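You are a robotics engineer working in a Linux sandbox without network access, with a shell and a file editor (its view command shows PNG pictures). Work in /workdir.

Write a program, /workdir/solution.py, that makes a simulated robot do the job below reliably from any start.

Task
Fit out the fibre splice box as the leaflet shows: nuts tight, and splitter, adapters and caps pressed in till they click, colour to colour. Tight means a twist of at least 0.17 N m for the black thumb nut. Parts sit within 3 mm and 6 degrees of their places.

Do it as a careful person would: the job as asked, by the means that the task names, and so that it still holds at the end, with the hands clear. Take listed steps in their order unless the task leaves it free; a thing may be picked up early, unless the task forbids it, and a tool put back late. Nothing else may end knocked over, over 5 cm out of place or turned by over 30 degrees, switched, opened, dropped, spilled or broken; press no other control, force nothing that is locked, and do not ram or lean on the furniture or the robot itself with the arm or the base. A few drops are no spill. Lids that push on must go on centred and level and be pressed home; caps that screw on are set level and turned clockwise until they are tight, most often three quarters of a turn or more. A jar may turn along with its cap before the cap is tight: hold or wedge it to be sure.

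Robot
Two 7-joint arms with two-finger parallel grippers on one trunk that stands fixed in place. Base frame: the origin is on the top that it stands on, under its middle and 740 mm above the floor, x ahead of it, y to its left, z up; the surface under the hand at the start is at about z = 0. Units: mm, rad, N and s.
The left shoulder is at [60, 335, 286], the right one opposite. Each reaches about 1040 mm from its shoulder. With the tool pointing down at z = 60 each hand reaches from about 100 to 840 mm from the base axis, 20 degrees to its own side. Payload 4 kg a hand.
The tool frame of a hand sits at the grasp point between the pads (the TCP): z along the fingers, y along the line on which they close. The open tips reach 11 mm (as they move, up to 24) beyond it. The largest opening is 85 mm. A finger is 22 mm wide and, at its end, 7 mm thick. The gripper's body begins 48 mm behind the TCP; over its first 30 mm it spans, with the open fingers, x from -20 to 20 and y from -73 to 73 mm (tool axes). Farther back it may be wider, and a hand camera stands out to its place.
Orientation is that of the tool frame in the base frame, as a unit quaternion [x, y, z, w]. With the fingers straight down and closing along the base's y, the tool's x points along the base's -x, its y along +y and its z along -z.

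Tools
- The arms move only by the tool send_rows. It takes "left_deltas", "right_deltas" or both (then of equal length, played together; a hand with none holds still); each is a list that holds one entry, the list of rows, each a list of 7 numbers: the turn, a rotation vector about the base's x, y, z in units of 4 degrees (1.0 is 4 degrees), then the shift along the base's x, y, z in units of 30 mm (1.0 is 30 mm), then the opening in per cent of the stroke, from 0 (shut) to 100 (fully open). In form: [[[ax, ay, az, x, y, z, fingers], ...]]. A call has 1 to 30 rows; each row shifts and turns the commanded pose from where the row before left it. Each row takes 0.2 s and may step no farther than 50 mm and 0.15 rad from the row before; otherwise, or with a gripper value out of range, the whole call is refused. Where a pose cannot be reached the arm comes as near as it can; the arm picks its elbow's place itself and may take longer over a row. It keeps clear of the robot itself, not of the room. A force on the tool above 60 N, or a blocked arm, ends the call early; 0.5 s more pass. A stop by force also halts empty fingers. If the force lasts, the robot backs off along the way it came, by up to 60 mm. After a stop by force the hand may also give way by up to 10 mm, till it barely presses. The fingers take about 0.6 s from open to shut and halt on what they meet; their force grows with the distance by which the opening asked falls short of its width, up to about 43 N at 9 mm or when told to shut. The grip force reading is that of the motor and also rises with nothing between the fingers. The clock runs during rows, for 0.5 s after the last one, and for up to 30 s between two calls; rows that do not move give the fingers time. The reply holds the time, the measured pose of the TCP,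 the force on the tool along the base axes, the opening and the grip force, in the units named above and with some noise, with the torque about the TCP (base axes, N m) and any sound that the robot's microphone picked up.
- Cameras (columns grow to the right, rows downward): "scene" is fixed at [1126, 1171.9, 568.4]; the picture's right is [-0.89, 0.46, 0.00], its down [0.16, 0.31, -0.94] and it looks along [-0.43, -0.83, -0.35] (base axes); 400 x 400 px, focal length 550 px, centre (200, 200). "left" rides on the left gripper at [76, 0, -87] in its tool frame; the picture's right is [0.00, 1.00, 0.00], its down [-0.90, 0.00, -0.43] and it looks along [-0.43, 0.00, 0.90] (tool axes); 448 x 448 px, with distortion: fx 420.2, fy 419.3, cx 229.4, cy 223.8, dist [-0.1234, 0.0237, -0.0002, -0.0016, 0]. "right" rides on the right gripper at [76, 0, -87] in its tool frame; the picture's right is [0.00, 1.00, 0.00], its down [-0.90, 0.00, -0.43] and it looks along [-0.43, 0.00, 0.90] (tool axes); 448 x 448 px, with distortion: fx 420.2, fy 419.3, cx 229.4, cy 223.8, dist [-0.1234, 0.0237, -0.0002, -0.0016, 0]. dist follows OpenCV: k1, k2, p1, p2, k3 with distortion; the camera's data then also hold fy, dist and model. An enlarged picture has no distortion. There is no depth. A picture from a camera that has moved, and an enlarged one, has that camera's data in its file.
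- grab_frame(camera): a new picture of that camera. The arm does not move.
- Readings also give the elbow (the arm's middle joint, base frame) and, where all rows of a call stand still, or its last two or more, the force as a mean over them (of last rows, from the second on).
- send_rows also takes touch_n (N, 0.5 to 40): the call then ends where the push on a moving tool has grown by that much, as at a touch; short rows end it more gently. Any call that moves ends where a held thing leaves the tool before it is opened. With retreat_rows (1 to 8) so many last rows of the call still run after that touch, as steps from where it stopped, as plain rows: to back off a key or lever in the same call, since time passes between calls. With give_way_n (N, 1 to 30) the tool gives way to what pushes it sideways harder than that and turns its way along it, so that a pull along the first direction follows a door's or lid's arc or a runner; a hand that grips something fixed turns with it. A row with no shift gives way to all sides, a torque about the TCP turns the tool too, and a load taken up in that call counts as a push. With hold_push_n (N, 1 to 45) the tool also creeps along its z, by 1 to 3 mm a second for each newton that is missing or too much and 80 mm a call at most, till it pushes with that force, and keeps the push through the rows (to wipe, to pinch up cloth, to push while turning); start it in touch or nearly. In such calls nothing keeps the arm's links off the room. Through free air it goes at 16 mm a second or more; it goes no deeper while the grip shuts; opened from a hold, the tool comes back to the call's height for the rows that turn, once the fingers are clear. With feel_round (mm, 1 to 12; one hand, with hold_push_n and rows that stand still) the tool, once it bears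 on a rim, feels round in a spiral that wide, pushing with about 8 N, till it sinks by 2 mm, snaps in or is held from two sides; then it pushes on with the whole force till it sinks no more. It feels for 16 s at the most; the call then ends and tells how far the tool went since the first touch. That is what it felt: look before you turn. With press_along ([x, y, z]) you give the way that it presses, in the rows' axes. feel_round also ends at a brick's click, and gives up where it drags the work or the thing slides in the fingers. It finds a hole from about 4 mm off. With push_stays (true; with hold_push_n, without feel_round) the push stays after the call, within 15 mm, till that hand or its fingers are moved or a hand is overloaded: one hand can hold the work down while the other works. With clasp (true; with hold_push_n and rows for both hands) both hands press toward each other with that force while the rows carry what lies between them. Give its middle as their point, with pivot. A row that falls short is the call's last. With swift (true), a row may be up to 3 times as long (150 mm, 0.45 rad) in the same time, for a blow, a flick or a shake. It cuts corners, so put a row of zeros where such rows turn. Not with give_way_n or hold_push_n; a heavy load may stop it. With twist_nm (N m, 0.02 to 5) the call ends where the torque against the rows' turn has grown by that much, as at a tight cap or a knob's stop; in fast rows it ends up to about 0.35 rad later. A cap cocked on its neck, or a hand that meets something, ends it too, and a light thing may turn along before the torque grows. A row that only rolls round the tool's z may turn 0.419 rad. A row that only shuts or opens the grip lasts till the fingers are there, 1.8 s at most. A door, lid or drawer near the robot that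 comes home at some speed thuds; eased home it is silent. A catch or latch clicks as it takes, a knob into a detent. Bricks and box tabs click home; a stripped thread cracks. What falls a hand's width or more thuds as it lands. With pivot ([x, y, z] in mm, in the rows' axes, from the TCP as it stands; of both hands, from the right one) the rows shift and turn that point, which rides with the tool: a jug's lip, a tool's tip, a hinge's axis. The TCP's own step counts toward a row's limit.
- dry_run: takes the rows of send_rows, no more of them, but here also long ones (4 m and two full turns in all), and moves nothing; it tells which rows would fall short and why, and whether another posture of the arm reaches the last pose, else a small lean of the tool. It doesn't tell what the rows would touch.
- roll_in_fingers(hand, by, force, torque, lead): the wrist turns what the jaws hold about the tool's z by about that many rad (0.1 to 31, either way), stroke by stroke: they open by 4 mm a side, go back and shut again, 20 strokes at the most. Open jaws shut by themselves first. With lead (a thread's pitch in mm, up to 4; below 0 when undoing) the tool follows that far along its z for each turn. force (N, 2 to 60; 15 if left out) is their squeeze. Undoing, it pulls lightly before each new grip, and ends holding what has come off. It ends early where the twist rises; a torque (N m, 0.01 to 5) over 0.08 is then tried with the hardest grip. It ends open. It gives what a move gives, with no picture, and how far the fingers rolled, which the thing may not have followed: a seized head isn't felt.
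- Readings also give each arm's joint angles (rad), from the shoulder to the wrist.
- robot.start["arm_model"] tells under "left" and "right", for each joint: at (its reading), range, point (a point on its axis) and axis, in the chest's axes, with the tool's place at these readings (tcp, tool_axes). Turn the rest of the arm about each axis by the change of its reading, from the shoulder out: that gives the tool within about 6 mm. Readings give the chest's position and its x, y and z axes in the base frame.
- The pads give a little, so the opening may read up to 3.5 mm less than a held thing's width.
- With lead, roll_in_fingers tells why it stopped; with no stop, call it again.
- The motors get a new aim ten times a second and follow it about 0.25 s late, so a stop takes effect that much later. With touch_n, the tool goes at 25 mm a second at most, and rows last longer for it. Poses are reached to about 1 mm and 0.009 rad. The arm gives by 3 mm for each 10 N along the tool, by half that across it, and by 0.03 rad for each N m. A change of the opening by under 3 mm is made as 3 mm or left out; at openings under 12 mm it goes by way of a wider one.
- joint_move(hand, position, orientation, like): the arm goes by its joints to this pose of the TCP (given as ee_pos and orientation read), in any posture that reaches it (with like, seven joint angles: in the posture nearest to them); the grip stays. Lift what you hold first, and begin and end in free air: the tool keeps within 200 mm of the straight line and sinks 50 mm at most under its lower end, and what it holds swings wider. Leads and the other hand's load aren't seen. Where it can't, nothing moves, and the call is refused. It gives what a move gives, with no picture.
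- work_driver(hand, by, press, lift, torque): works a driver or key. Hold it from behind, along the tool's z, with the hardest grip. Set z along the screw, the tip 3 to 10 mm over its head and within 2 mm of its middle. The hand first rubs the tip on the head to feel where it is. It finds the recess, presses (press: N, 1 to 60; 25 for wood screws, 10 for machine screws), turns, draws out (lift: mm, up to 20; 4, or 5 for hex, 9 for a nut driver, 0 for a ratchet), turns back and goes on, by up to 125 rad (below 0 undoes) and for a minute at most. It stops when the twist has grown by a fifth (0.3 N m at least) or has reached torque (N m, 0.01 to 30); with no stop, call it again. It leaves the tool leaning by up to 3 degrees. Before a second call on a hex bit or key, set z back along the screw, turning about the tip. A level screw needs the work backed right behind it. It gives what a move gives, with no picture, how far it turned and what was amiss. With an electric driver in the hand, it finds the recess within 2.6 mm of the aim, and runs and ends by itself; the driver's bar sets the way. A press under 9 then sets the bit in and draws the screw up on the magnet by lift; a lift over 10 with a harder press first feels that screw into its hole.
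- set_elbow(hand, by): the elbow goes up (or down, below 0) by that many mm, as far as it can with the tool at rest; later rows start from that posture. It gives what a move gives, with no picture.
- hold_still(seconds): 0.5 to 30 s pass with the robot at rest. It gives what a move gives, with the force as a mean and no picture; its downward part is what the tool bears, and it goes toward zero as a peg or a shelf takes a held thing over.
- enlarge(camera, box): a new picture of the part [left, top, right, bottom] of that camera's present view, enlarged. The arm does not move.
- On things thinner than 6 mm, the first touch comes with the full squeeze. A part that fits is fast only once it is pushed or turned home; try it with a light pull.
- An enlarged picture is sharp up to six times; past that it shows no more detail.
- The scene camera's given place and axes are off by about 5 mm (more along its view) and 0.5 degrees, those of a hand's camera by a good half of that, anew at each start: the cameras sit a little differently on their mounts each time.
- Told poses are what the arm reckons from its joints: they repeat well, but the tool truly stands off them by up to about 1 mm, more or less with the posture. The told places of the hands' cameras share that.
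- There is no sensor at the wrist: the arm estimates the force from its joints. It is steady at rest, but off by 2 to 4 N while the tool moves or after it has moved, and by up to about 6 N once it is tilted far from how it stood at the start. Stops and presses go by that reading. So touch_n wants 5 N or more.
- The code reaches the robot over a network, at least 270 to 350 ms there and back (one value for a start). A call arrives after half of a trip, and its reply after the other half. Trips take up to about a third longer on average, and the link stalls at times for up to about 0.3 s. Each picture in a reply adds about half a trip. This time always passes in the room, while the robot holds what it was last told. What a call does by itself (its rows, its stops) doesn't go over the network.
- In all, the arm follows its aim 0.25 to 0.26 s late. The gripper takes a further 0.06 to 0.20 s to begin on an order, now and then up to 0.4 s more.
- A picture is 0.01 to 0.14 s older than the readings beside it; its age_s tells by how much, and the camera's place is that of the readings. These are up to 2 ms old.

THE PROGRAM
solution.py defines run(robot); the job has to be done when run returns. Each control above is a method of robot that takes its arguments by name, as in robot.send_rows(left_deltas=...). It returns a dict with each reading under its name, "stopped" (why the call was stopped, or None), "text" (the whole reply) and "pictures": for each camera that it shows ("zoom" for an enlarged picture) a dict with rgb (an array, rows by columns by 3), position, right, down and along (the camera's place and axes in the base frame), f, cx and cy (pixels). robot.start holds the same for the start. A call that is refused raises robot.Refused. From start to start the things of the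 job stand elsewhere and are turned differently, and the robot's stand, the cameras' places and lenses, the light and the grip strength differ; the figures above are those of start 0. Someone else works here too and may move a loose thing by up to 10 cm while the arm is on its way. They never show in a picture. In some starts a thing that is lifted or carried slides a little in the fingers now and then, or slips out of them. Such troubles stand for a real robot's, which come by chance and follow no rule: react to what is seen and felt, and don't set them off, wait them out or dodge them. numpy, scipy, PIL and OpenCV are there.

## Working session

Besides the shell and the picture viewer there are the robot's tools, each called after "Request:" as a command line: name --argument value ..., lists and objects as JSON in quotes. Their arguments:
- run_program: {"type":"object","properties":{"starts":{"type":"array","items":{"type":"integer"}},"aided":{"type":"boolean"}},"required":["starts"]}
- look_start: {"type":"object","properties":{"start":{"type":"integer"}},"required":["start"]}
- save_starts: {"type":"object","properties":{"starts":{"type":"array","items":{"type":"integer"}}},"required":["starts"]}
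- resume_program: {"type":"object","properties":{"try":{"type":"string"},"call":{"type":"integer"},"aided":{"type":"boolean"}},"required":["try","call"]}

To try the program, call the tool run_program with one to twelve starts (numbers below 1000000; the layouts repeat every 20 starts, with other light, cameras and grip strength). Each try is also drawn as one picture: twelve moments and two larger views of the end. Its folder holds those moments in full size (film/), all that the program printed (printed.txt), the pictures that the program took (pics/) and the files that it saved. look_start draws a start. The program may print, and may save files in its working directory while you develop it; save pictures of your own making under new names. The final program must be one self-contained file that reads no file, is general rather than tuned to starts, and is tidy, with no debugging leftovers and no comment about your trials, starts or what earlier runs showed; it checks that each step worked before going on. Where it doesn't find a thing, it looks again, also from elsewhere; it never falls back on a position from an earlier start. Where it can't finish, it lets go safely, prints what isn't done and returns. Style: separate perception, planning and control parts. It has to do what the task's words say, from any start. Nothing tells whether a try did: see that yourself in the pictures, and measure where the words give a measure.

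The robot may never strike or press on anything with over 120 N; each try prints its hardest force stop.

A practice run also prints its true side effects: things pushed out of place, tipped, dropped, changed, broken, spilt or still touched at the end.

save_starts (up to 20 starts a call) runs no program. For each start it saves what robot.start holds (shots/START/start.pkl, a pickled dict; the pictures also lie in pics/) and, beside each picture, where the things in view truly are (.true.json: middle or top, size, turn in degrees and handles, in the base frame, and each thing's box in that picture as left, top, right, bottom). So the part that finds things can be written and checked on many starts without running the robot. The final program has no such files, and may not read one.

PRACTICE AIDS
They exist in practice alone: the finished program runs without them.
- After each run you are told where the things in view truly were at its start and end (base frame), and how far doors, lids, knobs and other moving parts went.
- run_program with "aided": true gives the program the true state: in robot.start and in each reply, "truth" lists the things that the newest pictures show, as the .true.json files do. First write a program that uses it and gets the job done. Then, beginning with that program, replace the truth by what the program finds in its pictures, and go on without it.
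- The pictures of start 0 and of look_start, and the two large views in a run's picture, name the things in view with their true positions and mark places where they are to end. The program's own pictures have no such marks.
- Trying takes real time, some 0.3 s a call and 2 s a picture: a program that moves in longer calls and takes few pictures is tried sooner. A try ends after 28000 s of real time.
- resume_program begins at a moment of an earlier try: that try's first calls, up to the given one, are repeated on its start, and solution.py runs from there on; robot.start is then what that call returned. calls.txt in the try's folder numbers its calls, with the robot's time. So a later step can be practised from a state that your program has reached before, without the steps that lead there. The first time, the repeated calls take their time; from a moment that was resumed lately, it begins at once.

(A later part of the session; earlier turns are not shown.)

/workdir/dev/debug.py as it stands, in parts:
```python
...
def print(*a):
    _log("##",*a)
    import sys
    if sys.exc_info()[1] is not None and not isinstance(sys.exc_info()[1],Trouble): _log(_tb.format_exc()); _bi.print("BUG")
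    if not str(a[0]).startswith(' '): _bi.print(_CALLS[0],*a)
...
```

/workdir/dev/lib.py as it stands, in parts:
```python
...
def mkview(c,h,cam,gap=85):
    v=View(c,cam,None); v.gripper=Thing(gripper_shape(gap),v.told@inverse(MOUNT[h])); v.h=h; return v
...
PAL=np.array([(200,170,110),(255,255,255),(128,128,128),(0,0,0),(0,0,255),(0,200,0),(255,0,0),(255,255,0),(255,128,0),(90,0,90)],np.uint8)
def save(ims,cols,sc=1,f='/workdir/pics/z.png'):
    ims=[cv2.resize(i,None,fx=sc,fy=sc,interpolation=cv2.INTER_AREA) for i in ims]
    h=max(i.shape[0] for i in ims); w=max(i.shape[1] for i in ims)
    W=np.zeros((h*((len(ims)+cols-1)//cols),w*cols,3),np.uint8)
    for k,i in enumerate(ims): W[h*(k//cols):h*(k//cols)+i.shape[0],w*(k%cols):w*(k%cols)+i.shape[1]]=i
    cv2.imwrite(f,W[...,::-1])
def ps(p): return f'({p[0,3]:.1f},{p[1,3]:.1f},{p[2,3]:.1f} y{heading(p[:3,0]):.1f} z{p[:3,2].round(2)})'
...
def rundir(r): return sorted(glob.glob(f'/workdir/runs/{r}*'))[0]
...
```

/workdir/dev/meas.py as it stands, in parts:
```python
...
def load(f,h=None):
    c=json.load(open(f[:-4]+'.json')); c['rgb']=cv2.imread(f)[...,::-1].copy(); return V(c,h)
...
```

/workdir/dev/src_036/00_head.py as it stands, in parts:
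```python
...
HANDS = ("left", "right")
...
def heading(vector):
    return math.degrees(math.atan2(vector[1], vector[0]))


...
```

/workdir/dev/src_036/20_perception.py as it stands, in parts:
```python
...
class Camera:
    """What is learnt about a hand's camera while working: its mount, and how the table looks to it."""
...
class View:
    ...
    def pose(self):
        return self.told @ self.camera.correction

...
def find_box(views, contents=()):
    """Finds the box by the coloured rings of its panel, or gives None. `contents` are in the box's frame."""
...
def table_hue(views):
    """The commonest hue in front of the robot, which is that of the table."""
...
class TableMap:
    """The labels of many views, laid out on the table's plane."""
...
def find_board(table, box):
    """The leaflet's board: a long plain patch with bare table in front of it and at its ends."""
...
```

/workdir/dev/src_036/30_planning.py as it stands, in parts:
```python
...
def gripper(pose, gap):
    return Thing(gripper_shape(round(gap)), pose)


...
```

Request:
run_program --starts '[240,241,242,243,244,245,246,247,248,249,250,259]'

```text
start 240: the program ran to its end; ended at 1593 s after 787 calls; force stops 0; side effects: none; picture: runs/036_start240/film.png
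truly, at the start (base frame, mm): splice box base middle [490.0, -20.0, 35.0], turned 90.0 degrees; cable grommet middle [373.0, 197.0, 13.0], turned 169.0 degrees; cable grommet middle [431.0, 420.0, 13.0], turned 7.0 degrees; slack fibre drum middle [653.0, -170.0, 13.0], turned -154.0 degrees; blue splice cassette middle [517.0, -301.0, 6.0], turned 111.0 degrees; orange splice cassette middle [343.0, -122.0, 6.0], turned 99.0 degrees; green splice cassette middle [626.0, -324.0, 6.0], turned 85.0 degrees; cassette cover middle [360.0, -374.0, 9.0], turned -25.0 degrees; blue bulkhead adapter middle [622.0, 415.0, 12.0], turned 14.0 degrees; blue sealing cap middle [506.0, 360.0, 9.0], turned -39.0 degrees; green bulkhead adapter middle [686.0, 60.0, 12.0], turned 21.0 degrees; green sealing cap middle [433.0, 307.0, 9.0], turned -123.0 degrees; red bulkhead adapter middle [628.0, 73.0, 12.0], turned -105.0 degrees; red sealing cap middle [630.0, -44.0, 9.0], turned -126.0 degrees; yellow bulkhead adapter middle [336.0, 95.0, 12.0], turned -22.0 degrees; yellow sealing cap middle [600.0, 240.0, 9.0], turned 81.0 degrees
truly, at the end (base frame, mm): splice box base middle [490.0, -20.0, 35.0], turned 90.0 degrees; cable grommet middle [509.0, -148.0, 19.0], turned 90.0 degrees; cable grommet middle [510.0, 108.0, 19.0], turned 90.0 degrees; slack fibre drum middle [502.0, -80.0, 19.0], turned 143.0 degrees; blue splice cassette middle [438.0, -20.0, 26.0], turned 90.0 degrees; orange splice cassette middle [438.0, -21.0, 38.0], turned 90.0 degrees; green splice cassette middle [438.0, -19.0, 50.0], turned 90.0 degrees; cassette cover middle [437.0, -19.0, 65.0], turned 90.0 degrees; blue bulkhead adapter middle [554.0, -92.0, 32.0], turned -150.0 degrees; blue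 sealing cap middle [554.0, -92.0, 47.0], turned -33.0 degrees; green bulkhead adapter middle [554.0, -44.0, 32.0], turned -150.0 degrees; green sealing cap middle [554.0, -44.0, 47.0], turned -106.0 degrees; red bulkhead adapter middle [554.0, 4.0, 32.0], turned -150.0 degrees; red sealing cap middle [554.0, 4.0, 47.0], turned -152.0 degrees; yellow bulkhead adapter middle [554.0, 52.0, 32.0], turned -135.0 degrees; yellow sealing cap middle [554.0, 52.0, 47.0], turned 103.0 degrees
Trying again: the blue cassette has slid in the fingers.
Trying again: the yellow cap has slid in the fingers.
The splice box is fitted out.

start 241: the program ran to its end; ended at 1423 s after 705 calls; force stops 0; side effects: none; picture: runs/036_start241/film.png
truly, at the start (base frame, mm): splice box base middle [441.0, -70.0, 35.0], turned 3.0 degrees; cable grommet middle [519.0, 246.0, 13.0], turned 15.0 degrees; cable grommet middle [428.0, 87.0, 13.0], turned 9.0 degrees; slack fibre drum middle [622.0, -82.0, 13.0], turned 45.0 degrees; blue splice cassette middle [539.0, -317.0, 6.0], turned 95.0 degrees; orange splice cassette middle [446.0, -309.0, 6.0], turned -89.0 degrees; green splice cassette middle [630.0, -304.0, 6.0], turned 85.0 degrees; cassette cover middle [257.0, -344.0, 9.0], turned 76.0 degrees; blue bulkhead adapter middle [254.0, 324.0, 12.0], turned -30.0 degrees; blue sealing cap middle [699.0, -25.0, 9.0], turned -83.0 degrees; green bulkhead adapter middle [411.0, 351.0, 12.0], turned 103.0 degrees; green sealing cap middle [375.0, 258.0, 9.0], turned 123.0 degrees; red bulkhead adapter middle [494.0, 407.0, 12.0], turned 104.0 degrees; red sealing cap middle [345.0, 135.0, 9.0], turned -103.0 degrees; yellow bulkhead adapter middle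 [622.0, 123.0, 12.0], turned -118.0 degrees; yellow sealing cap middle [576.0, 244.0, 9.0], turned -112.0 degrees
truly, at the end (base frame, mm): splice box base middle [441.0, -69.0, 35.0], turned 3.0 degrees; cable grommet middle [569.0, -83.0, 19.0], turned 3.0 degrees; cable grommet middle [314.0, -96.0, 19.0], turned 3.0 degrees; slack fibre drum middle [382.0, -84.0, 19.0], turned 49.0 degrees; blue splice cassette middle [439.0, -17.0, 26.0], turned 3.0 degrees; orange splice cassette middle [439.0, -17.0, 38.0], turned -177.0 degrees; green splice cassette middle [439.0, -17.0, 50.0], turned 3.0 degrees; cassette cover middle [439.0, -18.0, 65.0], turned -177.0 degrees; blue bulkhead adapter middle [372.0, -137.0, 32.0], turned 123.0 degrees; blue sealing cap middle [372.0, -137.0, 47.0], turned -62.0 degrees; green bulkhead adapter middle [420.0, -134.0, 32.0], turned -147.0 degrees; green sealing cap middle [420.0, -134.0, 47.0], turned 134.0 degrees; red bulkhead adapter middle [468.0, -132.0, 32.0], turned -147.0 degrees; red sealing cap middle [468.0, -132.0, 47.0], turned -144.0 degrees; yellow bulkhead adapter middle [516.0, -130.0, 32.0], turned -162.0 degrees; yellow sealing cap middle [516.0, -130.0, 47.0], turned -94.0 degrees
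The splice box is fitted out.

start 242: the program ran to its end; ended at 1639 s after 841 calls; force stops 0; side effects: none; picture: runs/036_start242/film.png
truly, at the start (base frame, mm): splice box base middle [403.0, -78.0, 35.0], turned 45.0 degrees; cable grommet middle [563.0, 141.0, 13.0], turned -137.0 degrees; cable grommet middle [487.0, 174.0, 13.0], turned -153.0 degrees; slack fibre drum middle [440.0, -276.0, 13.0], turned 100.0 degrees; blue splice cassette middle [265.0, -302.0, 6.0], turned 43.0 degrees; orange splice cassette middle [180.0, -244.0, 6.0], turned 46.0 degrees; green splice cassette middle [339.0, -368.0, 6.0], turned 48.0 degrees; cassette cover middle [13.0, -138.0, 9.0], turned 47.0 degrees; blue bulkhead adapter middle [334.0, 68.0, 12.0], turned -33.0 degrees; blue sealing cap middle [611.0, -81.0, 9.0], turned 153.0 degrees; green bulkhead adapter middle [580.0, -127.0, 12.0], turned 179.0 degrees; green sealing cap middle [290.0, 13.0, 9.0], turned 161.0 degrees; red bulkhead adapter middle [215.0, -28.0, 12.0], turned -157.0 degrees; red sealing cap middle [423.0, 154.0, 9.0], turned 100.0 degrees; yellow bulkhead adapter middle [498.0, -187.0, 12.0], turned 160.0 degrees; yellow sealing cap middle [645.0, 280.0, 9.0], turned -65.0 degrees
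truly, at the end (base frame, mm): splice box base middle [403.0, -77.0, 35.0], turned 45.0 degrees; cable grommet middle [508.0, -2.0, 19.0], turned -135.0 degrees; cable grommet middle [327.0, -182.0, 19.0], turned -135.0 degrees; slack fibre drum middle [369.0, -128.0, 19.0], turned 147.0 degrees; blue splice cassette middle [366.0, -40.0, 26.0], turned 45.0 degrees; orange splice cassette middle [366.0, -42.0, 38.0], turned -135.0 degrees; green splice cassette middle [367.0, -40.0, 50.0], turned 45.0 degrees; cassette cover middle [367.0, -41.0, 65.0], turned -135.0 degrees; blue bulkhead adapter middle [397.0, -173.0, 32.0], turned -150.0 degrees; blue sealing cap middle [397.0, -173.0, 47.0], turned 125.0 degrees; green bulkhead adapter middle [431.0, -140.0, 32.0], turned 135.0 degrees; green sealing cap middle [431.0, -140.0, 47.0], turned 165.0 degrees; red bulkhead adapter middle [465.0, -106.0, 32.0], turned -150.0 degrees; red sealing cap middle [465.0, -106.0, 47.0], turned 119.0 degrees; yellow bulkhead adapter middle [499.0, -72.0, 32.0], turned 135.0 degrees; yellow sealing cap middle [499.0, -72.0, 47.0], turned -66.0 degrees
Trying again: the cover did not come between the fingers.
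Trying again: the green adapter is not where it was.
The splice box is fitted out.

start 243: the program ran to its end; ended at 1091 s after 530 calls; force stops 0; side effects: none; picture: runs/036_start243/film.png
truly, at the start (base frame, mm): splice box base middle [490.0, -20.0, 35.0], turned 90.0 degrees; cable grommet middle [541.0, 412.0, 13.0], turned 7.0 degrees; cable grommet middle [663.0, 221.0, 13.0], turned 124.0 degrees; slack fibre drum middle [379.0, -262.0, 13.0], turned -7.0 degrees; blue splice cassette middle [558.0, -269.0, 6.0], turned 88.0 degrees; orange splice cassette middle [476.0, -302.0, 6.0], turned 85.0 degrees; green splice cassette middle [638.0, -229.0, 6.0], turned 93.0 degrees; cassette cover middle [258.0, -343.0, 9.0], turned -122.0 degrees; blue bulkhead adapter middle [400.0, 243.0, 12.0], turned -128.0 degrees; blue sealing cap middle [343.0, 317.0, 9.0], turned 104.0 degrees; green bulkhead adapter middle [650.0, 315.0, 12.0], turned -42.0 degrees; green sealing cap middle [497.0, 260.0, 9.0], turned -139.0 degrees; red bulkhead adapter middle [659.0, 26.0, 12.0], turned 3.0 degrees; red sealing cap middle [462.0, 399.0, 9.0], turned 120.0 degrees; yellow bulkhead adapter middle [359.0, -29.0, 12.0], turned -44.0 degrees; yellow sealing cap middle [521.0, 146.0, 9.0], turned -90.0 degrees
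truly, at the end (base frame, mm): splice box base middle [490.0, -20.0, 35.0], turned 90.0 degrees; cable grommet middle [541.0, 412.0, 13.0], turned 7.0 degrees; cable grommet middle [663.0, 221.0, 13.0], turned 124.0 degrees; slack fibre drum middle [379.0, -262.0, 13.0], turned -7.0 degrees; blue splice cassette middle [438.0, -19.0, 26.0], turned 90.0 degrees; orange splice cassette middle [476.0, -302.0, 6.0], turned 85.0 degrees; green splice cassette middle [638.0, -229.0, 6.0], turned 93.0 degrees; cassette cover middle [258.0, -343.0, 9.0], turned -122.0 degrees; blue bulkhead adapter middle [400.0, 243.0, 12.0], turned -128.0 degrees; blue sealing cap middle [343.0, 317.0, 9.0], turned 104.0 degrees; green bulkhead adapter middle [650.0, 315.0, 12.0], turned -42.0 degrees; green sealing cap middle [497.0, 260.0, 9.0], turned -139.0 degrees; red bulkhead adapter middle [659.0, 26.0, 12.0], turned 3.0 degrees; red sealing cap middle [462.0, 399.0, 9.0], turned 120.0 degrees; yellow bulkhead adapter middle [359.0, -29.0, 12.0], turned -44.0 degrees; yellow sealing cap middle [521.0, 146.0, 9.0], turned -90.0 degrees
Trying again: the left camera did not see the box well.
Trying again: the orange cassette was not found.
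Trying again: the orange cassette was not found.
Trying again: the orange cassette was not found.
Trying again: the orange cassette was not found.
Trying again: the orange cassette was not found.
Trying again: the orange cassette was not found.
Trying again: the orange cassette was not found.
Trying again: the orange cassette was not found.
Trying again: the orange cassette was not found.
Trying again: the orange cassette was not found.
Not done: orange cassette, green cassette, cover, thumb nut, thumb nut, drum, splitter, grommet, grommet, blue adapter, green adapter, red adapter, yellow adapter, blue cap, green cap, red cap, yellow cap

start 244: the program ran to its end; ended at 1848 s after 948 calls; force stops 0; side effects: none; picture: runs/036_start244/film.png
truly, at the start (base frame, mm): splice box base middle [512.0, -18.0, 35.0], turned 91.0 degrees; cable grommet middle [600.0, 281.0, 13.0], turned -8.0 degrees; cable grommet middle [426.0, 354.0, 13.0], turned -17.0 degrees; slack fibre drum middle [329.0, -23.0, 13.0], turned 55.0 degrees; blue splice cassette middle [543.0, -273.0, 6.0], turned 83.0 degrees; orange splice cassette middle [438.0, -270.0, 6.0], turned 100.0 degrees; green splice cassette middle [636.0, -265.0, 6.0], turned 93.0 degrees; cassette cover middle [256.0, -309.0, 9.0], turned -177.0 degrees; blue bulkhead adapter middle [689.0, 321.0, 12.0], turned 116.0 degrees; blue sealing cap middle [666.0, 424.0, 9.0], turned 162.0 degrees; green bulkhead adapter middle [453.0, 298.0, 12.0], turned 110.0 degrees; green sealing cap middle [424.0, 418.0, 9.0], turned 7.0 degrees; red bulkhead adapter middle [531.0, 345.0, 12.0], turned -160.0 degrees; red sealing cap middle [450.0, 232.0, 9.0], turned 102.0 degrees; yellow bulkhead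 adapter middle [591.0, 349.0, 12.0], turned -2.0 degrees; yellow sealing cap middle [531.0, 151.0, 9.0], turned 66.0 degrees
truly, at the end (base frame, mm): splice box base middle [510.0, -17.0, 35.0], turned 90.0 degrees; cable grommet middle [530.0, -145.0, 19.0], turned 90.0 degrees; cable grommet middle [531.0, 110.0, 19.0], turned -90.0 degrees; slack fibre drum middle [521.0, -77.0, 19.0], turned 10.0 degrees; blue splice cassette middle [459.0, -16.0, 26.0], turned 90.0 degrees; orange splice cassette middle [457.0, -16.0, 38.0], turned 90.0 degrees; green splice cassette middle [459.0, -16.0, 50.0], turned 90.0 degrees; cassette cover middle [458.0, -17.0, 65.0], turned 90.0 degrees; blue bulkhead adapter middle [574.0, -90.0, 32.0], turned -150.0 degrees; blue sealing cap middle [574.0, -90.0, 47.0], turned 174.0 degrees; green bulkhead adapter middle [574.0, -42.0, 32.0], turned 24.0 degrees; green sealing cap middle [574.0, -42.0, 47.0], turned 12.0 degrees; red bulkhead adapter middle [574.0, 6.0, 32.0], turned -150.0 degrees; red sealing cap middle [574.0, 6.0, 47.0], turned 111.0 degrees; yellow bulkhead adapter middle [575.0, 54.0, 32.0], turned -135.0 degrees; yellow sealing cap middle [575.0, 54.0, 47.0], turned 129.0 degrees
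Trying again: what looked like a thumb nut is a grommet.
Trying again: the splitter left the fingers.
Trying again: the grommet does not go in.
Trying again: the green adapter left the fingers.
The splice box is fitted out.

start 245: the program ran to its end; ended at 1493 s after 756 calls; force stops 0; side effects: none; picture: runs/036_start245/film.png
truly, at the start (base frame, mm): splice box base middle [505.0, 59.0, 35.0], turned 90.0 degrees; cable grommet middle [362.0, 415.0, 13.0], turned 57.0 degrees; cable grommet middle [461.0, 385.0, 13.0], turned -9.0 degrees; slack fibre drum middle [650.0, 128.0, 13.0], turned -98.0 degrees; blue splice cassette middle [548.0, -209.0, 6.0], turned 86.0 degrees; orange splice cassette middle [428.0, -162.0, 6.0], turned 88.0 degrees; green splice cassette middle [643.0, -210.0, 6.0], turned 76.0 degrees; cassette cover middle [352.0, -74.0, 9.0], turned -91.0 degrees; blue bulkhead adapter middle [329.0, 215.0, 12.0], turned -55.0 degrees; blue sealing cap middle [385.0, 371.0, 9.0], turned 35.0 degrees; green bulkhead adapter middle [435.0, 519.0, 12.0], turned -134.0 degrees; green sealing cap middle [436.0, 468.0, 9.0], turned -138.0 degrees; red bulkhead adapter middle [260.0, 282.0, 12.0], turned 61.0 degrees; red sealing cap middle [672.0, 277.0, 9.0], turned -19.0 degrees; yellow bulkhead adapter middle [553.0, 310.0, 12.0], turned -162.0 degrees; yellow sealing cap middle [643.0, 0.0, 9.0], turned 64.0 degrees
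truly, at the end (base frame, mm): splice box base middle [504.0, 59.0, 35.0], turned 90.0 degrees; cable grommet middle [524.0, 188.0, 19.0], turned 91.0 degrees; cable grommet middle [525.0, -69.0, 19.0], turned 90.0 degrees; slack fibre drum middle [517.0, 0.0, 19.0], turned 5.0 degrees; blue splice cassette middle [453.0, 60.0, 26.0], turned 90.0 degrees; orange splice cassette middle [453.0, 60.0, 38.0], turned 90.0 degrees; green splice cassette middle [452.0, 60.0, 50.0], turned 90.0 degrees; cassette cover middle [453.0, 60.0, 65.0], turned -90.0 degrees; blue bulkhead adapter middle [569.0, -12.0, 32.0], turned -149.0 degrees; blue sealing cap middle [569.0, -12.0, 47.0], turned 66.0 degrees; green bulkhead adapter middle [568.0, 36.0, 32.0], turned -150.0 degrees; green sealing cap middle [568.0, 36.0, 47.0], turned -135.0 degrees; red bulkhead adapter middle [568.0, 84.0, 32.0], turned 135.0 degrees; red sealing cap middle [568.0, 84.0, 47.0], turned -21.0 degrees; yellow bulkhead adapter middle [568.0, 132.0, 32.0], turned 19.0 degrees; yellow sealing cap middle [568.0, 132.0, 47.0], turned -59.0 degrees
The splice box is fitted out.

start 246: the program ran to its end; ended at 1520 s after 772 calls; force stops 0; side effects: none; picture: runs/036_start246/film.png
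truly, at the start (base frame, mm): splice box base middle [440.0, -16.0, 35.0], turned 75.0 degrees; cable grommet middle [672.0, 121.0, 13.0], turned -94.0 degrees; cable grommet middle [682.0, 337.0, 13.0], turned -41.0 degrees; slack fibre drum middle [618.0, -72.0, 13.0], turned 154.0 degrees; blue splice cassette middle [556.0, -276.0, 6.0], turned 89.0 degrees; orange splice cassette middle [462.0, -297.0, 6.0], turned -89.0 degrees; green splice cassette middle [652.0, -309.0, 6.0], turned 76.0 degrees; cassette cover middle [261.0, -332.0, 9.0], turned -74.0 degrees; blue bulkhead adapter middle [655.0, 217.0, 12.0], turned 166.0 degrees; blue sealing cap middle [514.0, 320.0, 9.0], turned 162.0 degrees; green bulkhead adapter middle [646.0, 71.0, 12.0], turned -79.0 degrees; green sealing cap middle [381.0, 306.0, 9.0], turned -117.0 degrees; red bulkhead adapter middle [307.0, 322.0, 12.0], turned 58.0 degrees; red sealing cap middle [429.0, 395.0, 9.0], turned -108.0 degrees; yellow bulkhead adapter middle [645.0, 418.0, 12.0], turned -58.0 degrees; yellow sealing cap middle [341.0, 213.0, 9.0], turned 162.0 degrees
truly, at the end (base frame, mm): splice box base middle [440.0, -16.0, 35.0], turned 75.0 degrees; cable grommet middle [427.0, -144.0, 19.0], turned -105.0 degrees; cable grommet middle [492.0, 103.0, 19.0], turned -105.0 degrees; slack fibre drum middle [436.0, -76.0, 19.0], turned 96.0 degrees; blue splice cassette middle [390.0, -2.0, 26.0], turned 75.0 degrees; orange splice cassette middle [390.0, -1.0, 38.0], turned -105.0 degrees; green splice cassette middle [390.0, -2.0, 50.0], turned 75.0 degrees; cassette cover middle [390.0, -3.0, 65.0], turned -105.0 degrees; blue bulkhead adapter middle [483.0, -102.0, 32.0], turned -150.0 degrees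; blue sealing cap middle [483.0, -102.0, 47.0], turned 164.0 degrees; green bulkhead adapter middle [496.0, -55.0, 32.0], turned -150.0 degrees; green sealing cap middle [496.0, -55.0, 47.0], turned -122.0 degrees; red bulkhead adapter middle [508.0, -9.0, 32.0], turned -60.0 degrees; red sealing cap middle [508.0, -9.0, 47.0], turned -91.0 degrees; yellow bulkhead adapter middle [520.0, 38.0, 32.0], turned -135.0 degrees; yellow sealing cap middle [520.0, 38.0, 47.0], turned 164.0 degrees
Trying again: the splitter did not come between the fingers.
The splice box is fitted out.

start 247: the program ran to its end; ended at 1684 s after 833 calls; force stops 0; side effects: none; picture: runs/036_start247/film.png
truly, at the start (base frame, mm): splice box base middle [469.0, -21.0, 35.0], turned 85.0 degrees; cable grommet middle [333.0, 76.0, 13.0], turned -155.0 degrees; cable grommet middle [642.0, 361.0, 13.0], turned -119.0 degrees; slack fibre drum middle [636.0, 3.0, 13.0], turned -109.0 degrees; blue splice cassette middle [547.0, -275.0, 6.0], turned 90.0 degrees; orange splice cassette middle [470.0, -280.0, 6.0], turned 93.0 degrees; green splice cassette middle [645.0, -306.0, 6.0], turned -77.0 degrees; cassette cover middle [385.0, -354.0, 9.0], turned 91.0 degrees; blue bulkhead adapter middle [322.0, -49.0, 12.0], turned 94.0 degrees; blue sealing cap middle [677.0, 145.0, 9.0], turned 13.0 degrees; green bulkhead adapter middle [247.0, 227.0, 12.0], turned -92.0 degrees; green sealing cap middle [632.0, 235.0, 9.0], turned -107.0 degrees; red bulkhead adapter middle [409.0, 285.0, 12.0], turned -48.0 degrees; red sealing cap middle [326.0, 247.0, 9.0], turned -42.0 degrees; yellow bulkhead adapter middle [507.0, 215.0, 12.0], turned 48.0 degrees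; yellow sealing cap middle [419.0, 373.0, 9.0], turned -107.0 degrees
truly, at the end (base frame, mm): splice box base middle [469.0, -21.0, 35.0], turned 85.0 degrees; cable grommet middle [478.0, -150.0, 19.0], turned 85.0 degrees; cable grommet middle [500.0, 104.0, 19.0], turned -95.0 degrees; slack fibre drum middle [476.0, -82.0, 19.0], turned -89.0 degrees; blue splice cassette middle [417.0, -16.0, 26.0], turned 85.0 degrees; orange splice cassette middle [418.0, -16.0, 38.0], turned 85.0 degrees; green splice cassette middle [418.0, -16.0, 50.0], turned -95.0 degrees; cassette cover middle [418.0, -16.0, 65.0], turned 85.0 degrees; blue sealing cap middle [526.0, -99.0, 47.0], turned 21.0 degrees; green bulkhead adapter middle [531.0, -51.0, 32.0], turned -162.0 degrees; green sealing cap middle [531.0, -51.0, 47.0], turned -94.0 degrees; red bulkhead adapter middle [535.0, -3.0, 32.0], turned -140.0 degrees; red sealing cap middle [535.0, -3.0, 47.0], turned -43.0 degrees; yellow bulkhead adapter middle [539.0, 45.0, 32.0], turned -84.0 degrees; yellow sealing cap middle [539.0, 45.0, 47.0], turned -107.0 degrees; splitter module middle [485.0, 17.0, 16.0], turned 85.0 degrees
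Trying again: the blue cassette has slid in the fingers.
The splice box is fitted out.

start 248: the program ran to its end; ended at 1408 s after 709 calls; force stops 0; side effects: none; picture: runs/036_start248/film.png
truly, at the start (base frame, mm): splice box base middle [469.0, -39.0, 35.0], turned 88.0 degrees; cable grommet middle [666.0, 56.0, 13.0], turned -140.0 degrees; cable grommet middle [408.0, 235.0, 13.0], turned -157.0 degrees; slack fibre drum middle [620.0, -43.0, 13.0], turned 55.0 degrees; blue splice cassette middle [538.0, -281.0, 6.0], turned 85.0 degrees; orange splice cassette middle [459.0, -275.0, 6.0], turned 90.0 degrees; green splice cassette middle [636.0, -269.0, 6.0], turned -89.0 degrees; cassette cover middle [235.0, -307.0, 9.0], turned -141.0 degrees; blue bulkhead adapter middle [473.0, 140.0, 12.0], turned -22.0 degrees; blue sealing cap middle [600.0, 52.0, 9.0], turned 78.0 degrees; green bulkhead adapter middle [314.0, 294.0, 12.0], turned -168.0 degrees; green sealing cap middle [405.0, 122.0, 9.0], turned -80.0 degrees; red bulkhead adapter middle [323.0, 79.0, 12.0], turned 9.0 degrees; red sealing cap middle [575.0, 227.0, 9.0], turned 164.0 degrees; yellow bulkhead adapter middle [568.0, 318.0, 12.0], turned -167.0 degrees; yellow sealing cap middle [412.0, 356.0, 9.0], turned 134.0 degrees
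truly, at the end (base frame, mm): splice box base middle [468.0, -39.0, 35.0], turned 88.0 degrees; cable grommet middle [483.0, -168.0, 19.0], turned -93.0 degrees; cable grommet middle [494.0, 88.0, 19.0], turned -93.0 degrees; slack fibre drum middle [477.0, -99.0, 19.0], turned -5.0 degrees; blue splice cassette middle [416.0, -36.0, 26.0], turned 87.0 degrees; orange splice cassette middle [417.0, -36.0, 38.0], turned 88.0 degrees; green splice cassette middle [416.0, -36.0, 50.0], turned -92.0 degrees; cassette cover middle [416.0, -37.0, 65.0], turned -92.0 degrees; blue bulkhead adapter middle [529.0, -114.0, 32.0], turned -153.0 degrees; blue sealing cap middle [529.0, -114.0, 47.0], turned 60.0 degrees; green bulkhead adapter middle [531.0, -66.0, 32.0], turned -62.0 degrees; green sealing cap middle [531.0, -66.0, 47.0], turned -38.0 degrees; red bulkhead adapter middle [533.0, -18.0, 32.0], turned 147.0 degrees; red sealing cap middle [533.0, -18.0, 47.0], turned -154.0 degrees; yellow bulkhead adapter middle [535.0, 30.0, 32.0], turned -138.0 degrees; yellow sealing cap middle [535.0, 30.0, 47.0], turned 137.0 degrees
The splice box is fitted out.

start 249: the program ran to its end; ended at 1523 s after 750 calls; force stops 0; side effects: none; picture: runs/036_start249/film.png
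truly, at the start (base frame, mm): splice box base middle [410.0, 42.0, 35.0], turned -95.0 degrees; cable grommet middle [643.0, 358.0, 13.0], turned 125.0 degrees; cable grommet middle [501.0, 305.0, 13.0], turned -145.0 degrees; slack fibre drum middle [557.0, -92.0, 13.0], turned -6.0 degrees; blue splice cassette middle [541.0, -222.0, 6.0], turned -98.0 degrees; orange splice cassette middle [447.0, -232.0, 6.0], turned 99.0 degrees; green splice cassette middle [632.0, -233.0, 6.0], turned 91.0 degrees; cassette cover middle [353.0, -251.0, 9.0], turned -82.0 degrees; blue bulkhead adapter middle [528.0, 462.0, 12.0], turned 80.0 degrees; blue sealing cap middle [540.0, 376.0, 9.0], turned -66.0 degrees; green bulkhead adapter middle [567.0, 44.0, 12.0], turned 143.0 degrees; green sealing cap middle [350.0, 364.0, 9.0], turned 100.0 degrees; red bulkhead adapter middle [336.0, 258.0, 12.0], turned 20.0 degrees; red sealing cap middle [674.0, 208.0, 9.0], turned 28.0 degrees; yellow bulkhead adapter middle [403.0, 342.0, 12.0], turned -149.0 degrees; yellow sealing cap middle [394.0, 424.0, 9.0], turned 103.0 degrees
truly, at the end (base frame, mm): splice box base middle [410.0, 42.0, 35.0], turned -95.0 degrees; cable grommet middle [379.0, -84.0, 19.0], turned 85.0 degrees; cable grommet middle [401.0, 171.0, 19.0], turned -96.0 degrees; slack fibre drum middle [403.0, 104.0, 19.0], turned -61.0 degrees; blue splice cassette middle [462.0, 38.0, 26.0], turned -95.0 degrees; orange splice cassette middle [462.0, 39.0, 38.0], turned 85.0 degrees; green splice cassette middle [462.0, 39.0, 50.0], turned 84.0 degrees; cassette cover middle [462.0, 38.0, 65.0], turned -95.0 degrees; blue bulkhead adapter middle [353.0, 120.0, 32.0], turned -125.0 degrees; blue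 sealing cap middle [353.0, 120.0, 47.0], turned -40.0 degrees; green bulkhead adapter middle [348.0, 72.0, 32.0], turned -125.0 degrees; green sealing cap middle [348.0, 72.0, 47.0], turned 108.0 degrees; red bulkhead adapter middle [344.0, 24.0, 32.0], turned -126.0 degrees; red sealing cap middle [344.0, 24.0, 47.0], turned 16.0 degrees; yellow bulkhead adapter middle [340.0, -24.0, 32.0], turned -125.0 degrees; yellow sealing cap middle [340.0, -24.0, 47.0], turned 102.0 degrees
The splice box is fitted out.

start 250: the program ran to its end; ended at 1647 s after 813 calls; force stops 0; side effects: none; picture: runs/036_start250/film.png
truly, at the start (base frame, mm): splice box base middle [554.0, -3.0, 35.0], turned 83.0 degrees; cable grommet middle [370.0, 231.0, 13.0], turned 89.0 degrees; cable grommet middle [198.0, 236.0, 13.0], turned -40.0 degrees; slack fibre drum middle [376.0, -129.0, 13.0], turned 41.0 degrees; blue splice cassette middle [551.0, -251.0, 6.0], turned 91.0 degrees; orange splice cassette middle [408.0, -234.0, 6.0], turned -17.0 degrees; green splice cassette middle [626.0, -274.0, 6.0], turned 89.0 degrees; cassette cover middle [414.0, -366.0, 9.0], turned -157.0 degrees; blue bulkhead adapter middle [253.0, 381.0, 12.0], turned 129.0 degrees; blue sealing cap middle [656.0, 325.0, 9.0], turned 1.0 degrees; green bulkhead adapter middle [583.0, 254.0, 12.0], turned 155.0 degrees; green sealing cap middle [336.0, 118.0, 9.0], turned 124.0 degrees; red bulkhead adapter middle [655.0, 258.0, 12.0], turned -110.0 degrees; red sealing cap middle [603.0, 343.0, 9.0], turned -14.0 degrees; yellow bulkhead adapter middle [582.0, 406.0, 12.0], turned 142.0 degrees; yellow sealing cap middle [460.0, 255.0, 9.0], turned 130.0 degrees
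truly, at the end (base frame, mm): splice box base middle [554.0, -3.0, 35.0], turned 83.0 degrees; cable grommet middle [559.0, -133.0, 19.0], turned 83.0 degrees; cable grommet middle [588.0, 121.0, 19.0], turned 83.0 degrees; slack fibre drum middle [559.0, -64.0, 19.0], turned -20.0 degrees; blue splice cassette middle [503.0, 3.0, 26.0], turned 83.0 degrees; orange splice cassette middle [503.0, 3.0, 38.0], turned 83.0 degrees; green splice cassette middle [502.0, 3.0, 50.0], turned 83.0 degrees; cassette cover middle [503.0, 2.0, 65.0], turned -96.0 degrees; blue sealing cap middle [609.0, -82.0, 47.0], turned 14.0 degrees; green bulkhead adapter middle [615.0, -35.0, 32.0], turned -157.0 degrees; green sealing cap middle [615.0, -35.0, 47.0], turned 76.0 degrees; red bulkhead adapter middle [620.0, 13.0, 32.0], turned -142.0 degrees; red sealing cap middle [620.0, 13.0, 47.0], turned 13.0 degrees; yellow bulkhead adapter middle [626.0, 61.0, 32.0], turned 99.0 degrees; yellow sealing cap middle [626.0, 61.0, 47.0], turned 159.0 degrees; splitter module middle [570.0, 35.0, 16.0], turned 83.0 degrees
Trying again: the cover did not come between the fingers.
Trying again: the blue adapter has slid in the fingers.
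The splice box is fitted out.

start 259: the program ran to its end; ended at 1567 s after 799 calls; force stops 0; side effects: none; picture: runs/036_start259/film.png
truly, at the start (base frame, mm): splice box base middle [403.0, -78.0, 35.0], turned 45.0 degrees; cable grommet middle [780.0, 17.0, 13.0], turned 149.0 degrees; cable grommet middle [766.0, 189.0, 13.0], turned -104.0 degrees; slack fibre drum middle [457.0, -239.0, 13.0], turned 25.0 degrees; blue splice cassette middle [272.0, -301.0, 6.0], turned 41.0 degrees; orange splice cassette middle [172.0, -230.0, 6.0], turned 79.0 degrees; green splice cassette middle [308.0, -393.0, 6.0], turned 56.0 degrees; cassette cover middle [68.0, -128.0, 9.0], turned -114.0 degrees; blue bulkhead adapter middle [279.0, 7.0, 12.0], turned -147.0 degrees; blue sealing cap middle [669.0, 227.0, 9.0], turned 127.0 degrees; green bulkhead adapter middle [733.0, 73.0, 12.0], turned 110.0 degrees; green sealing cap middle [603.0, -119.0, 9.0], turned -103.0 degrees; red bulkhead adapter middle [634.0, 62.0, 12.0], turned 146.0 degrees; red sealing cap middle [596.0, 109.0, 9.0], turned -132.0 degrees; yellow bulkhead adapter middle [220.0, -53.0, 12.0], turned -45.0 degrees; yellow sealing cap middle [344.0, 86.0, 9.0], turned 12.0 degrees
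truly, at the end (base frame, mm): splice box base middle [402.0, -78.0, 35.0], turned 45.0 degrees; cable grommet middle [326.0, -183.0, 19.0], turned 45.0 degrees; cable grommet middle [507.0, -1.0, 19.0], turned -135.0 degrees; slack fibre drum middle [369.0, -129.0, 19.0], turned 68.0 degrees; blue splice cassette middle [366.0, -42.0, 26.0], turned 45.0 degrees; orange splice cassette middle [365.0, -42.0, 38.0], turned 45.0 degrees; green splice cassette middle [366.0, -40.0, 50.0], turned 45.0 degrees; cassette cover middle [366.0, -41.0, 65.0], turned -134.0 degrees; blue sealing cap middle [397.0, -174.0, 47.0], turned 125.0 degrees; green bulkhead adapter middle [431.0, -140.0, 32.0], turned -150.0 degrees; green sealing cap middle [431.0, -140.0, 47.0], turned -130.0 degrees; red bulkhead adapter middle [465.0, -106.0, 32.0], turned -150.0 degrees; red sealing cap middle [465.0, -106.0, 47.0], turned -115.0 degrees; yellow bulkhead adapter middle [498.0, -72.0, 32.0], turned -150.0 degrees; yellow sealing cap middle [499.0, -72.0, 47.0], turned 28.0 degrees; splitter module middle [439.0, -58.0, 16.0], turned 45.0 degrees
The splice box is fitted out.
```

```bash
cd /workdir; ls runs/036_start243 runs/036_start243/pics | head -40; ls runs/036_start243/pics | wc -l; cat runs/036_start243/pics/$(ls runs/036_start243/pics | grep json | sed -n 5p)
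```

```text
runs/036_start243:
calls.txt
film
film.png
pics
printed.txt
solution.py

runs/036_start243/pics:
000_left.json
000_left.png
000_right.json
000_right.png
000_scene.json
000_scene.png
009_zoom.json
009_zoom.png
012_zoom.json
012_zoom.png
016_zoom.json
016_zoom.png
020_zoom.json
020_zoom.png
023_zoom.json
023_zoom.png
030_zoom.json
030_zoom.png
034_zoom.json
034_zoom.png
037_zoom.json
037_zoom.png
041_zoom.json
041_zoom.png
044_zoom.json
044_zoom.png
048_zoom.json
048_zoom.png
052_zoom.json
052_zoom.png
060_zoom.json
292
{"position": [339.6, -45.9, 426.5], "right": [-1.0, -0.0002, -0.0012], "down": [-0.0007, 0.9029, 0.4298], "along": [0.0009, 0.4298, -0.9029], "f": 389.3, "cx": 228.7, "cy": 223.6, "age_s": 0.038}
```

View /workdir/runs/036_start243/film.png

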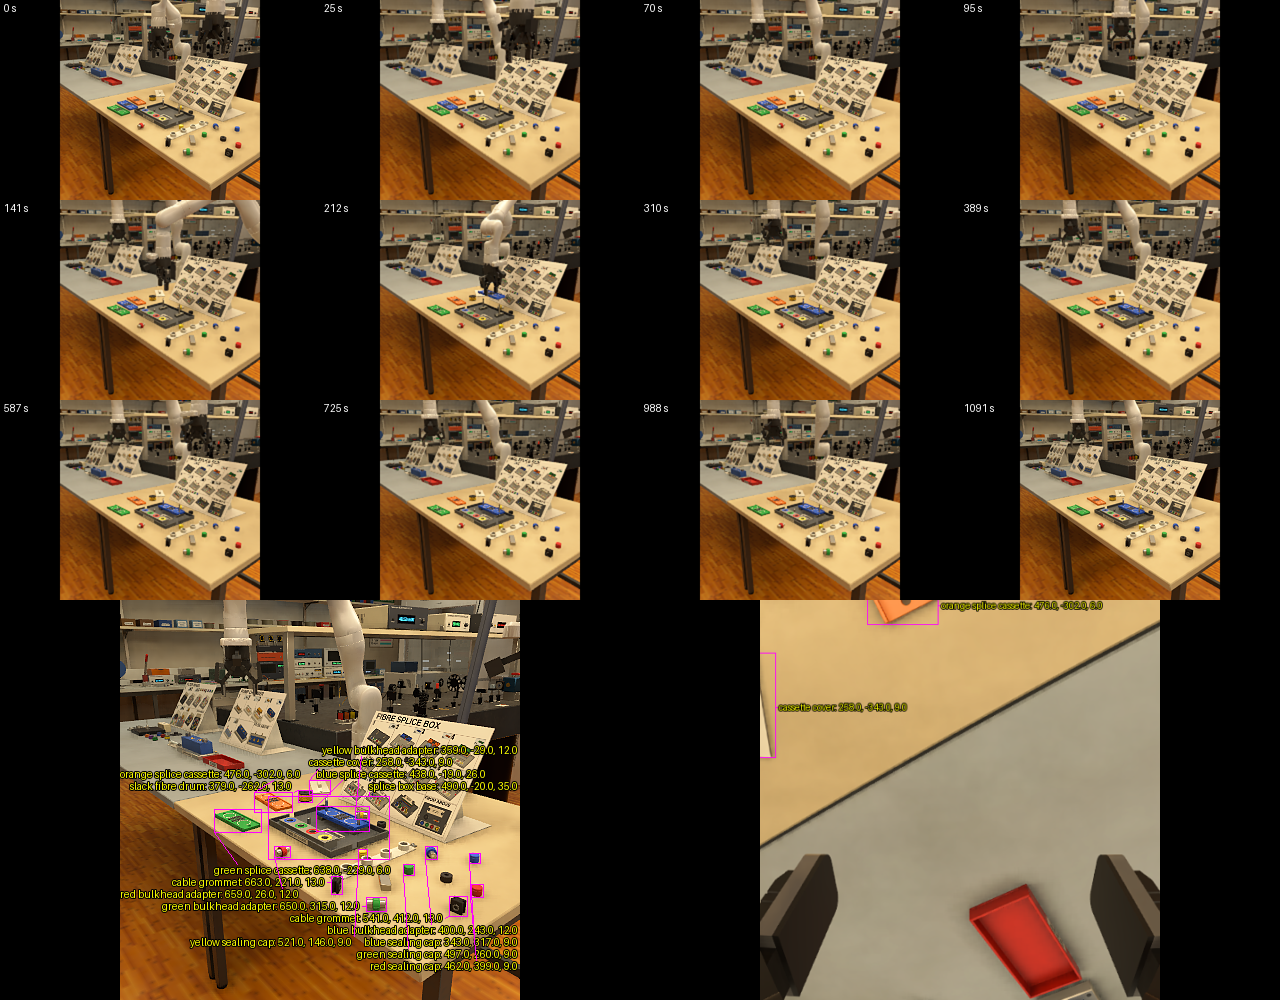

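```bash
cd /workdir; sed -n 1,175p runs/036_start243/calls.txt | awk '{printf "%s:%s:%s ", $1,$2,substr($4,1,4)}'; echo; cat >> dev/lib.py <<'EOF'
def finalviews(r,upto=9999):
    """views of a run of the final build, from its pics folder"""
    from PIL import Image
    d=rundir(r)+'/pics/'; cams={h:Camera() for h in HANDS}; out={}; fs={}
    for f in sorted(glob.glob(d+'*_zoom.json'),key=lambda f:int(f.split('/')[-1].split('_')[0])):
        n=int(f.split('/')[-1].split('_')[0]); c=json.load(open(f))
        if n>upto: break
        c['rgb']=np.array(Image.open(f[:-4]+'png').convert('RGB')); key=(c['f'],c['cx'],c['cy'])
        if key not in fs and len(fs)<2: fs[key]=HANDS[len(fs)]
        if key in fs: h=fs[key]; out[n]=v=mkview(c,h,cams[h]); v.n=n
    return out,cams
EOF
cat > dev/t37.py <<'EOF'
from lib import *
V,cams=finalviews('036_start243',200)
for n,v in V.items(): print(n,v.h,v.gripper.pose[:3,3].round(),round(heading(-v.gripper.pose[:3,0])))
EOF
cd dev; python3 t37.py
```

```text
1:1.6:send 2:3.0:send 3:3.3:dry_ 4:7.7:send 5:8.0:dry_ 6:13.8:send 7:14.1:enla 8:14.5:dry_ 9:18.1:send 10:18.4:enla 11:18.9:dry_ 12:21.3:send 13:21.6:enla 14:22.0:dry_ 15:24.6:send 16:24.9:enla 17:25.4:dry_ 18:28.2:send 19:28.5:enla 20:28.9:dry_ 21:29.2:dry_ 22:31.2:send 23:31.5:dry_ 24:34.7:send 25:34.9:enla 26:35.4:dry_ 27:39.0:send 28:39.3:enla 29:39.7:dry_ 30:42.2:send 31:42.5:enla 32:42.9:dry_ 33:45.3:send 34:45.6:enla 35:46.1:dry_ 36:48.9:send 37:49.2:enla 38:54.0:dry_ 39:57.4:send 40:57.6:enla 41:58.1:dry_ 42:63.9:send 43:64.2:enla 44:65.5:dry_ 45:65.8:dry_ 46:70.4:send 47:70.8:dry_ 48:76.0:send 49:76.3:enla 50:77.2:dry_ 51:81.0:send 52:81.3:enla 53:81.7:dry_ 54:84.7:send 55:85.0:enla 56:85.4:dry_ 57:88.4:send 58:88.7:enla 59:89.2:dry_ 60:89.4:dry_ 61:91.2:send 62:91.5:dry_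 63:94.5:send 64:94.8:enla 65:95.2:dry_ 66:98.2:send 67:98.5:enla 68:99.0:dry_ 69:102.0:send 70:102.3:enla 71:107.1:dry_ 72:110.1:send 73:110.4:enla 74:110.8:dry_ 75:112.6:send 76:112.9:enla 77:113.4:dry_ 78:117.0:send 79:117.2:enla 80:117.7:dry_ 81:121.3:send 82:121.5:enla 83:123.7:dry_ 84:124.0:dry_ 85:128.6:send 86:128.9:dry_ 87:132.3:send 88:134.4:set_ 89:134.7:enla 90:135.1:dry_ 91:136.9:send 92:137.2:enla 93:137.7:dry_ 94:141.3:send 95:141.6:enla 96:142.0:dry_ 97:145.6:send 98:145.9:enla 99:176.3:dry_ 100:176.6:dry_ 101:181.2:send 102:181.5:dry_ 103:181.8:dry_ 104:184.4:send 105:184.7:enla 106:185.2:dry_ 107:186.8:send 108:187.0:enla 109:196.9:dry_ 110:197.2:dry_ 111:198.8:send 112:200.0:send 113:202.4:send 114:204.1:send 115:204.3:enla 116:206.8:send 117:207.1:dry_ 118:212.3:send 119:212.6:enla 120:213.7:enla 121:215.2:send 122:217.8:send 123:222.1:send 124:223.2:send 125:223.5:dry_ 126:225.3:send 127:225.6:enla 128:227.1:send 129:228.7:send 130:234.5:send 131:236.1:send 132:236.4:dry_ 133:236.7:dry_ 134:240.2:send 135:240.6:dry_ 136:243.7:send 137:244.0:enla 138:244.4:dry_ 139:248.0:send 140:248.3:enla 141:248.8:dry_ 142:251.2:send 143:251.5:enla 144:251.9:dry_ 145:254.6:send 146:254.8:enla 147:255.3:dry_ 148:258.1:send 149:258.4:enla 150:258.8:dry_ 151:259.1:dry_ 152:261.1:send 153:261.4:dry_ 154:264.7:send 155:264.9:enla 156:265.4:dry_ 157:269.0:send 158:269.3:enla 159:269.7:dry_ 160:272.2:send 161:272.5:enla 162:272.9:dry_ 163:275.3:send 164:275.6:enla 165:276.1:dry_ 166:278.8:send 167:279.1:enla 168:309.6:dry_ 169:312.4:send 170:314.9:set_ 171:315.2:enla 172:315.7:dry_ 173:321.1:send 174:321.4:enla 175:321.9:dry_ 
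9 left [389. 101. 340.] -180
12 left [340.  30. 340.] 90
16 left [590.  30. 340.] 90
20 left [600. 300. 341.] 90
23 left [450. 330. 340.] 150
30 left [390. -98. 340.] -180
34 left [339. -29. 340.] -90
37 left [589. -30. 340.] -90
41 left [ 599. -300.  340.] -90
44 left [ 450. -328.  340.] -150
48 left [531. -66. 190.] -70
52 left [514. -17. 190.] 110
60 left [530. -70. 189.] 70
63 left [420. 120. 340.] 130
67 left [519.   0. 340.] 60
71 left [560. 399. 340.] 120
78 left [ 420. -119.  341.] -130
81 left [519.  -1. 340.] -60
85 left [ 559. -399.  340.] -120
89 left [532. -68. 190.] -70
92 left [532.  31. 190.] -70
96 left [494. -18. 160.] -160
99 left [516. -19. 191.] 110
108 left [531.  30. 191.] 70
111 left [531. -69. 191.] 70
115 left [492. -19. 160.] 160
118 left [512. -19. 191.] -110
126 right [ 523. -267.  107.] -92
138 left [ 557. -268.   22.] -92
143 left [437. -20. 124.] -90
144 left [437. -20. 124.] -90
152 left [437. -18. 131.] -90
163 left [391. 101. 340.] -180
166 left [340.  30. 340.] 90
170 left [589.  30. 339.] 90
173 left [600. 300. 340.] 90
176 left [450. 329. 340.] 150
183 left [391. -98. 339.] -180
186 left [339. -29. 339.] -90
189 left [589. -30. 340.] -90
192 left [ 599. -299.  340.] -90
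196 left [ 449. -329.  340.] -150
```

```bash
cd /workdir/dev; cat > t37.py <<'EOF'
from lib import *
from PIL import Image
d=rundir('036_start243')+'/pics/'; cams={h:Camera() for h in HANDS}
def ld(n,h):
    c=json.load(open(d+f'{n:03d}_zoom.json')); c['rgb']=np.array(Image.open(d+f'{n:03d}_zoom.png').convert('RGB')); v=mkview(c,h,cams[h]); v.n=n; return v
S1=[ld(n,'left') for n in (9,12,16,20,23)]+[ld(n,'right') for n in (30,34,37,41,44)]
S2=[ld(n,'left') for n in (63,67,71)]+[ld(n,'right') for n in (78,81,85)]
if __name__=='__main__':
  for S in (S1,S2):
    for h in HANDS: cams[h].table_hue=table_hue([v for v in S if v.h==h]); print(h,cams[h].table_hue)
    box=find_box(S); tm=TableMap(S); board=find_board(tm,box); print(ps(box.pose),board and ps(board.pose))
    if S is S1: ims=[v.rgb.astype(np.uint8) for v in S]+[PAL[v.labels] for v in S]; maps=[]
    maps+=[np.dstack([tm.bare*255,tm.plain*255,tm.top*120]).astype(np.uint8)]
  save(ims+maps,5,0.55)
EOF
python3 t37.py
```

```text
left (np.float32(0.18238854), np.float32(-0.40081763))
right (np.float32(0.00017690659), np.float32(-0.16380835))
(492.2,-16.8,0.0 y89.9 z[0. 0. 1.]) (429.0,212.0,0.0 y83.0 z[0. 0. 1.])
left (np.float32(0.18243837), np.float32(-0.40230513))
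right (np.float32(8.225441e-05), np.float32(-0.16510391))
(493.4,-18.7,0.0 y89.9 z[0. 0. 1.]) (309.0,-508.0,0.0 y89.0 z[0. 0. 1.])
```

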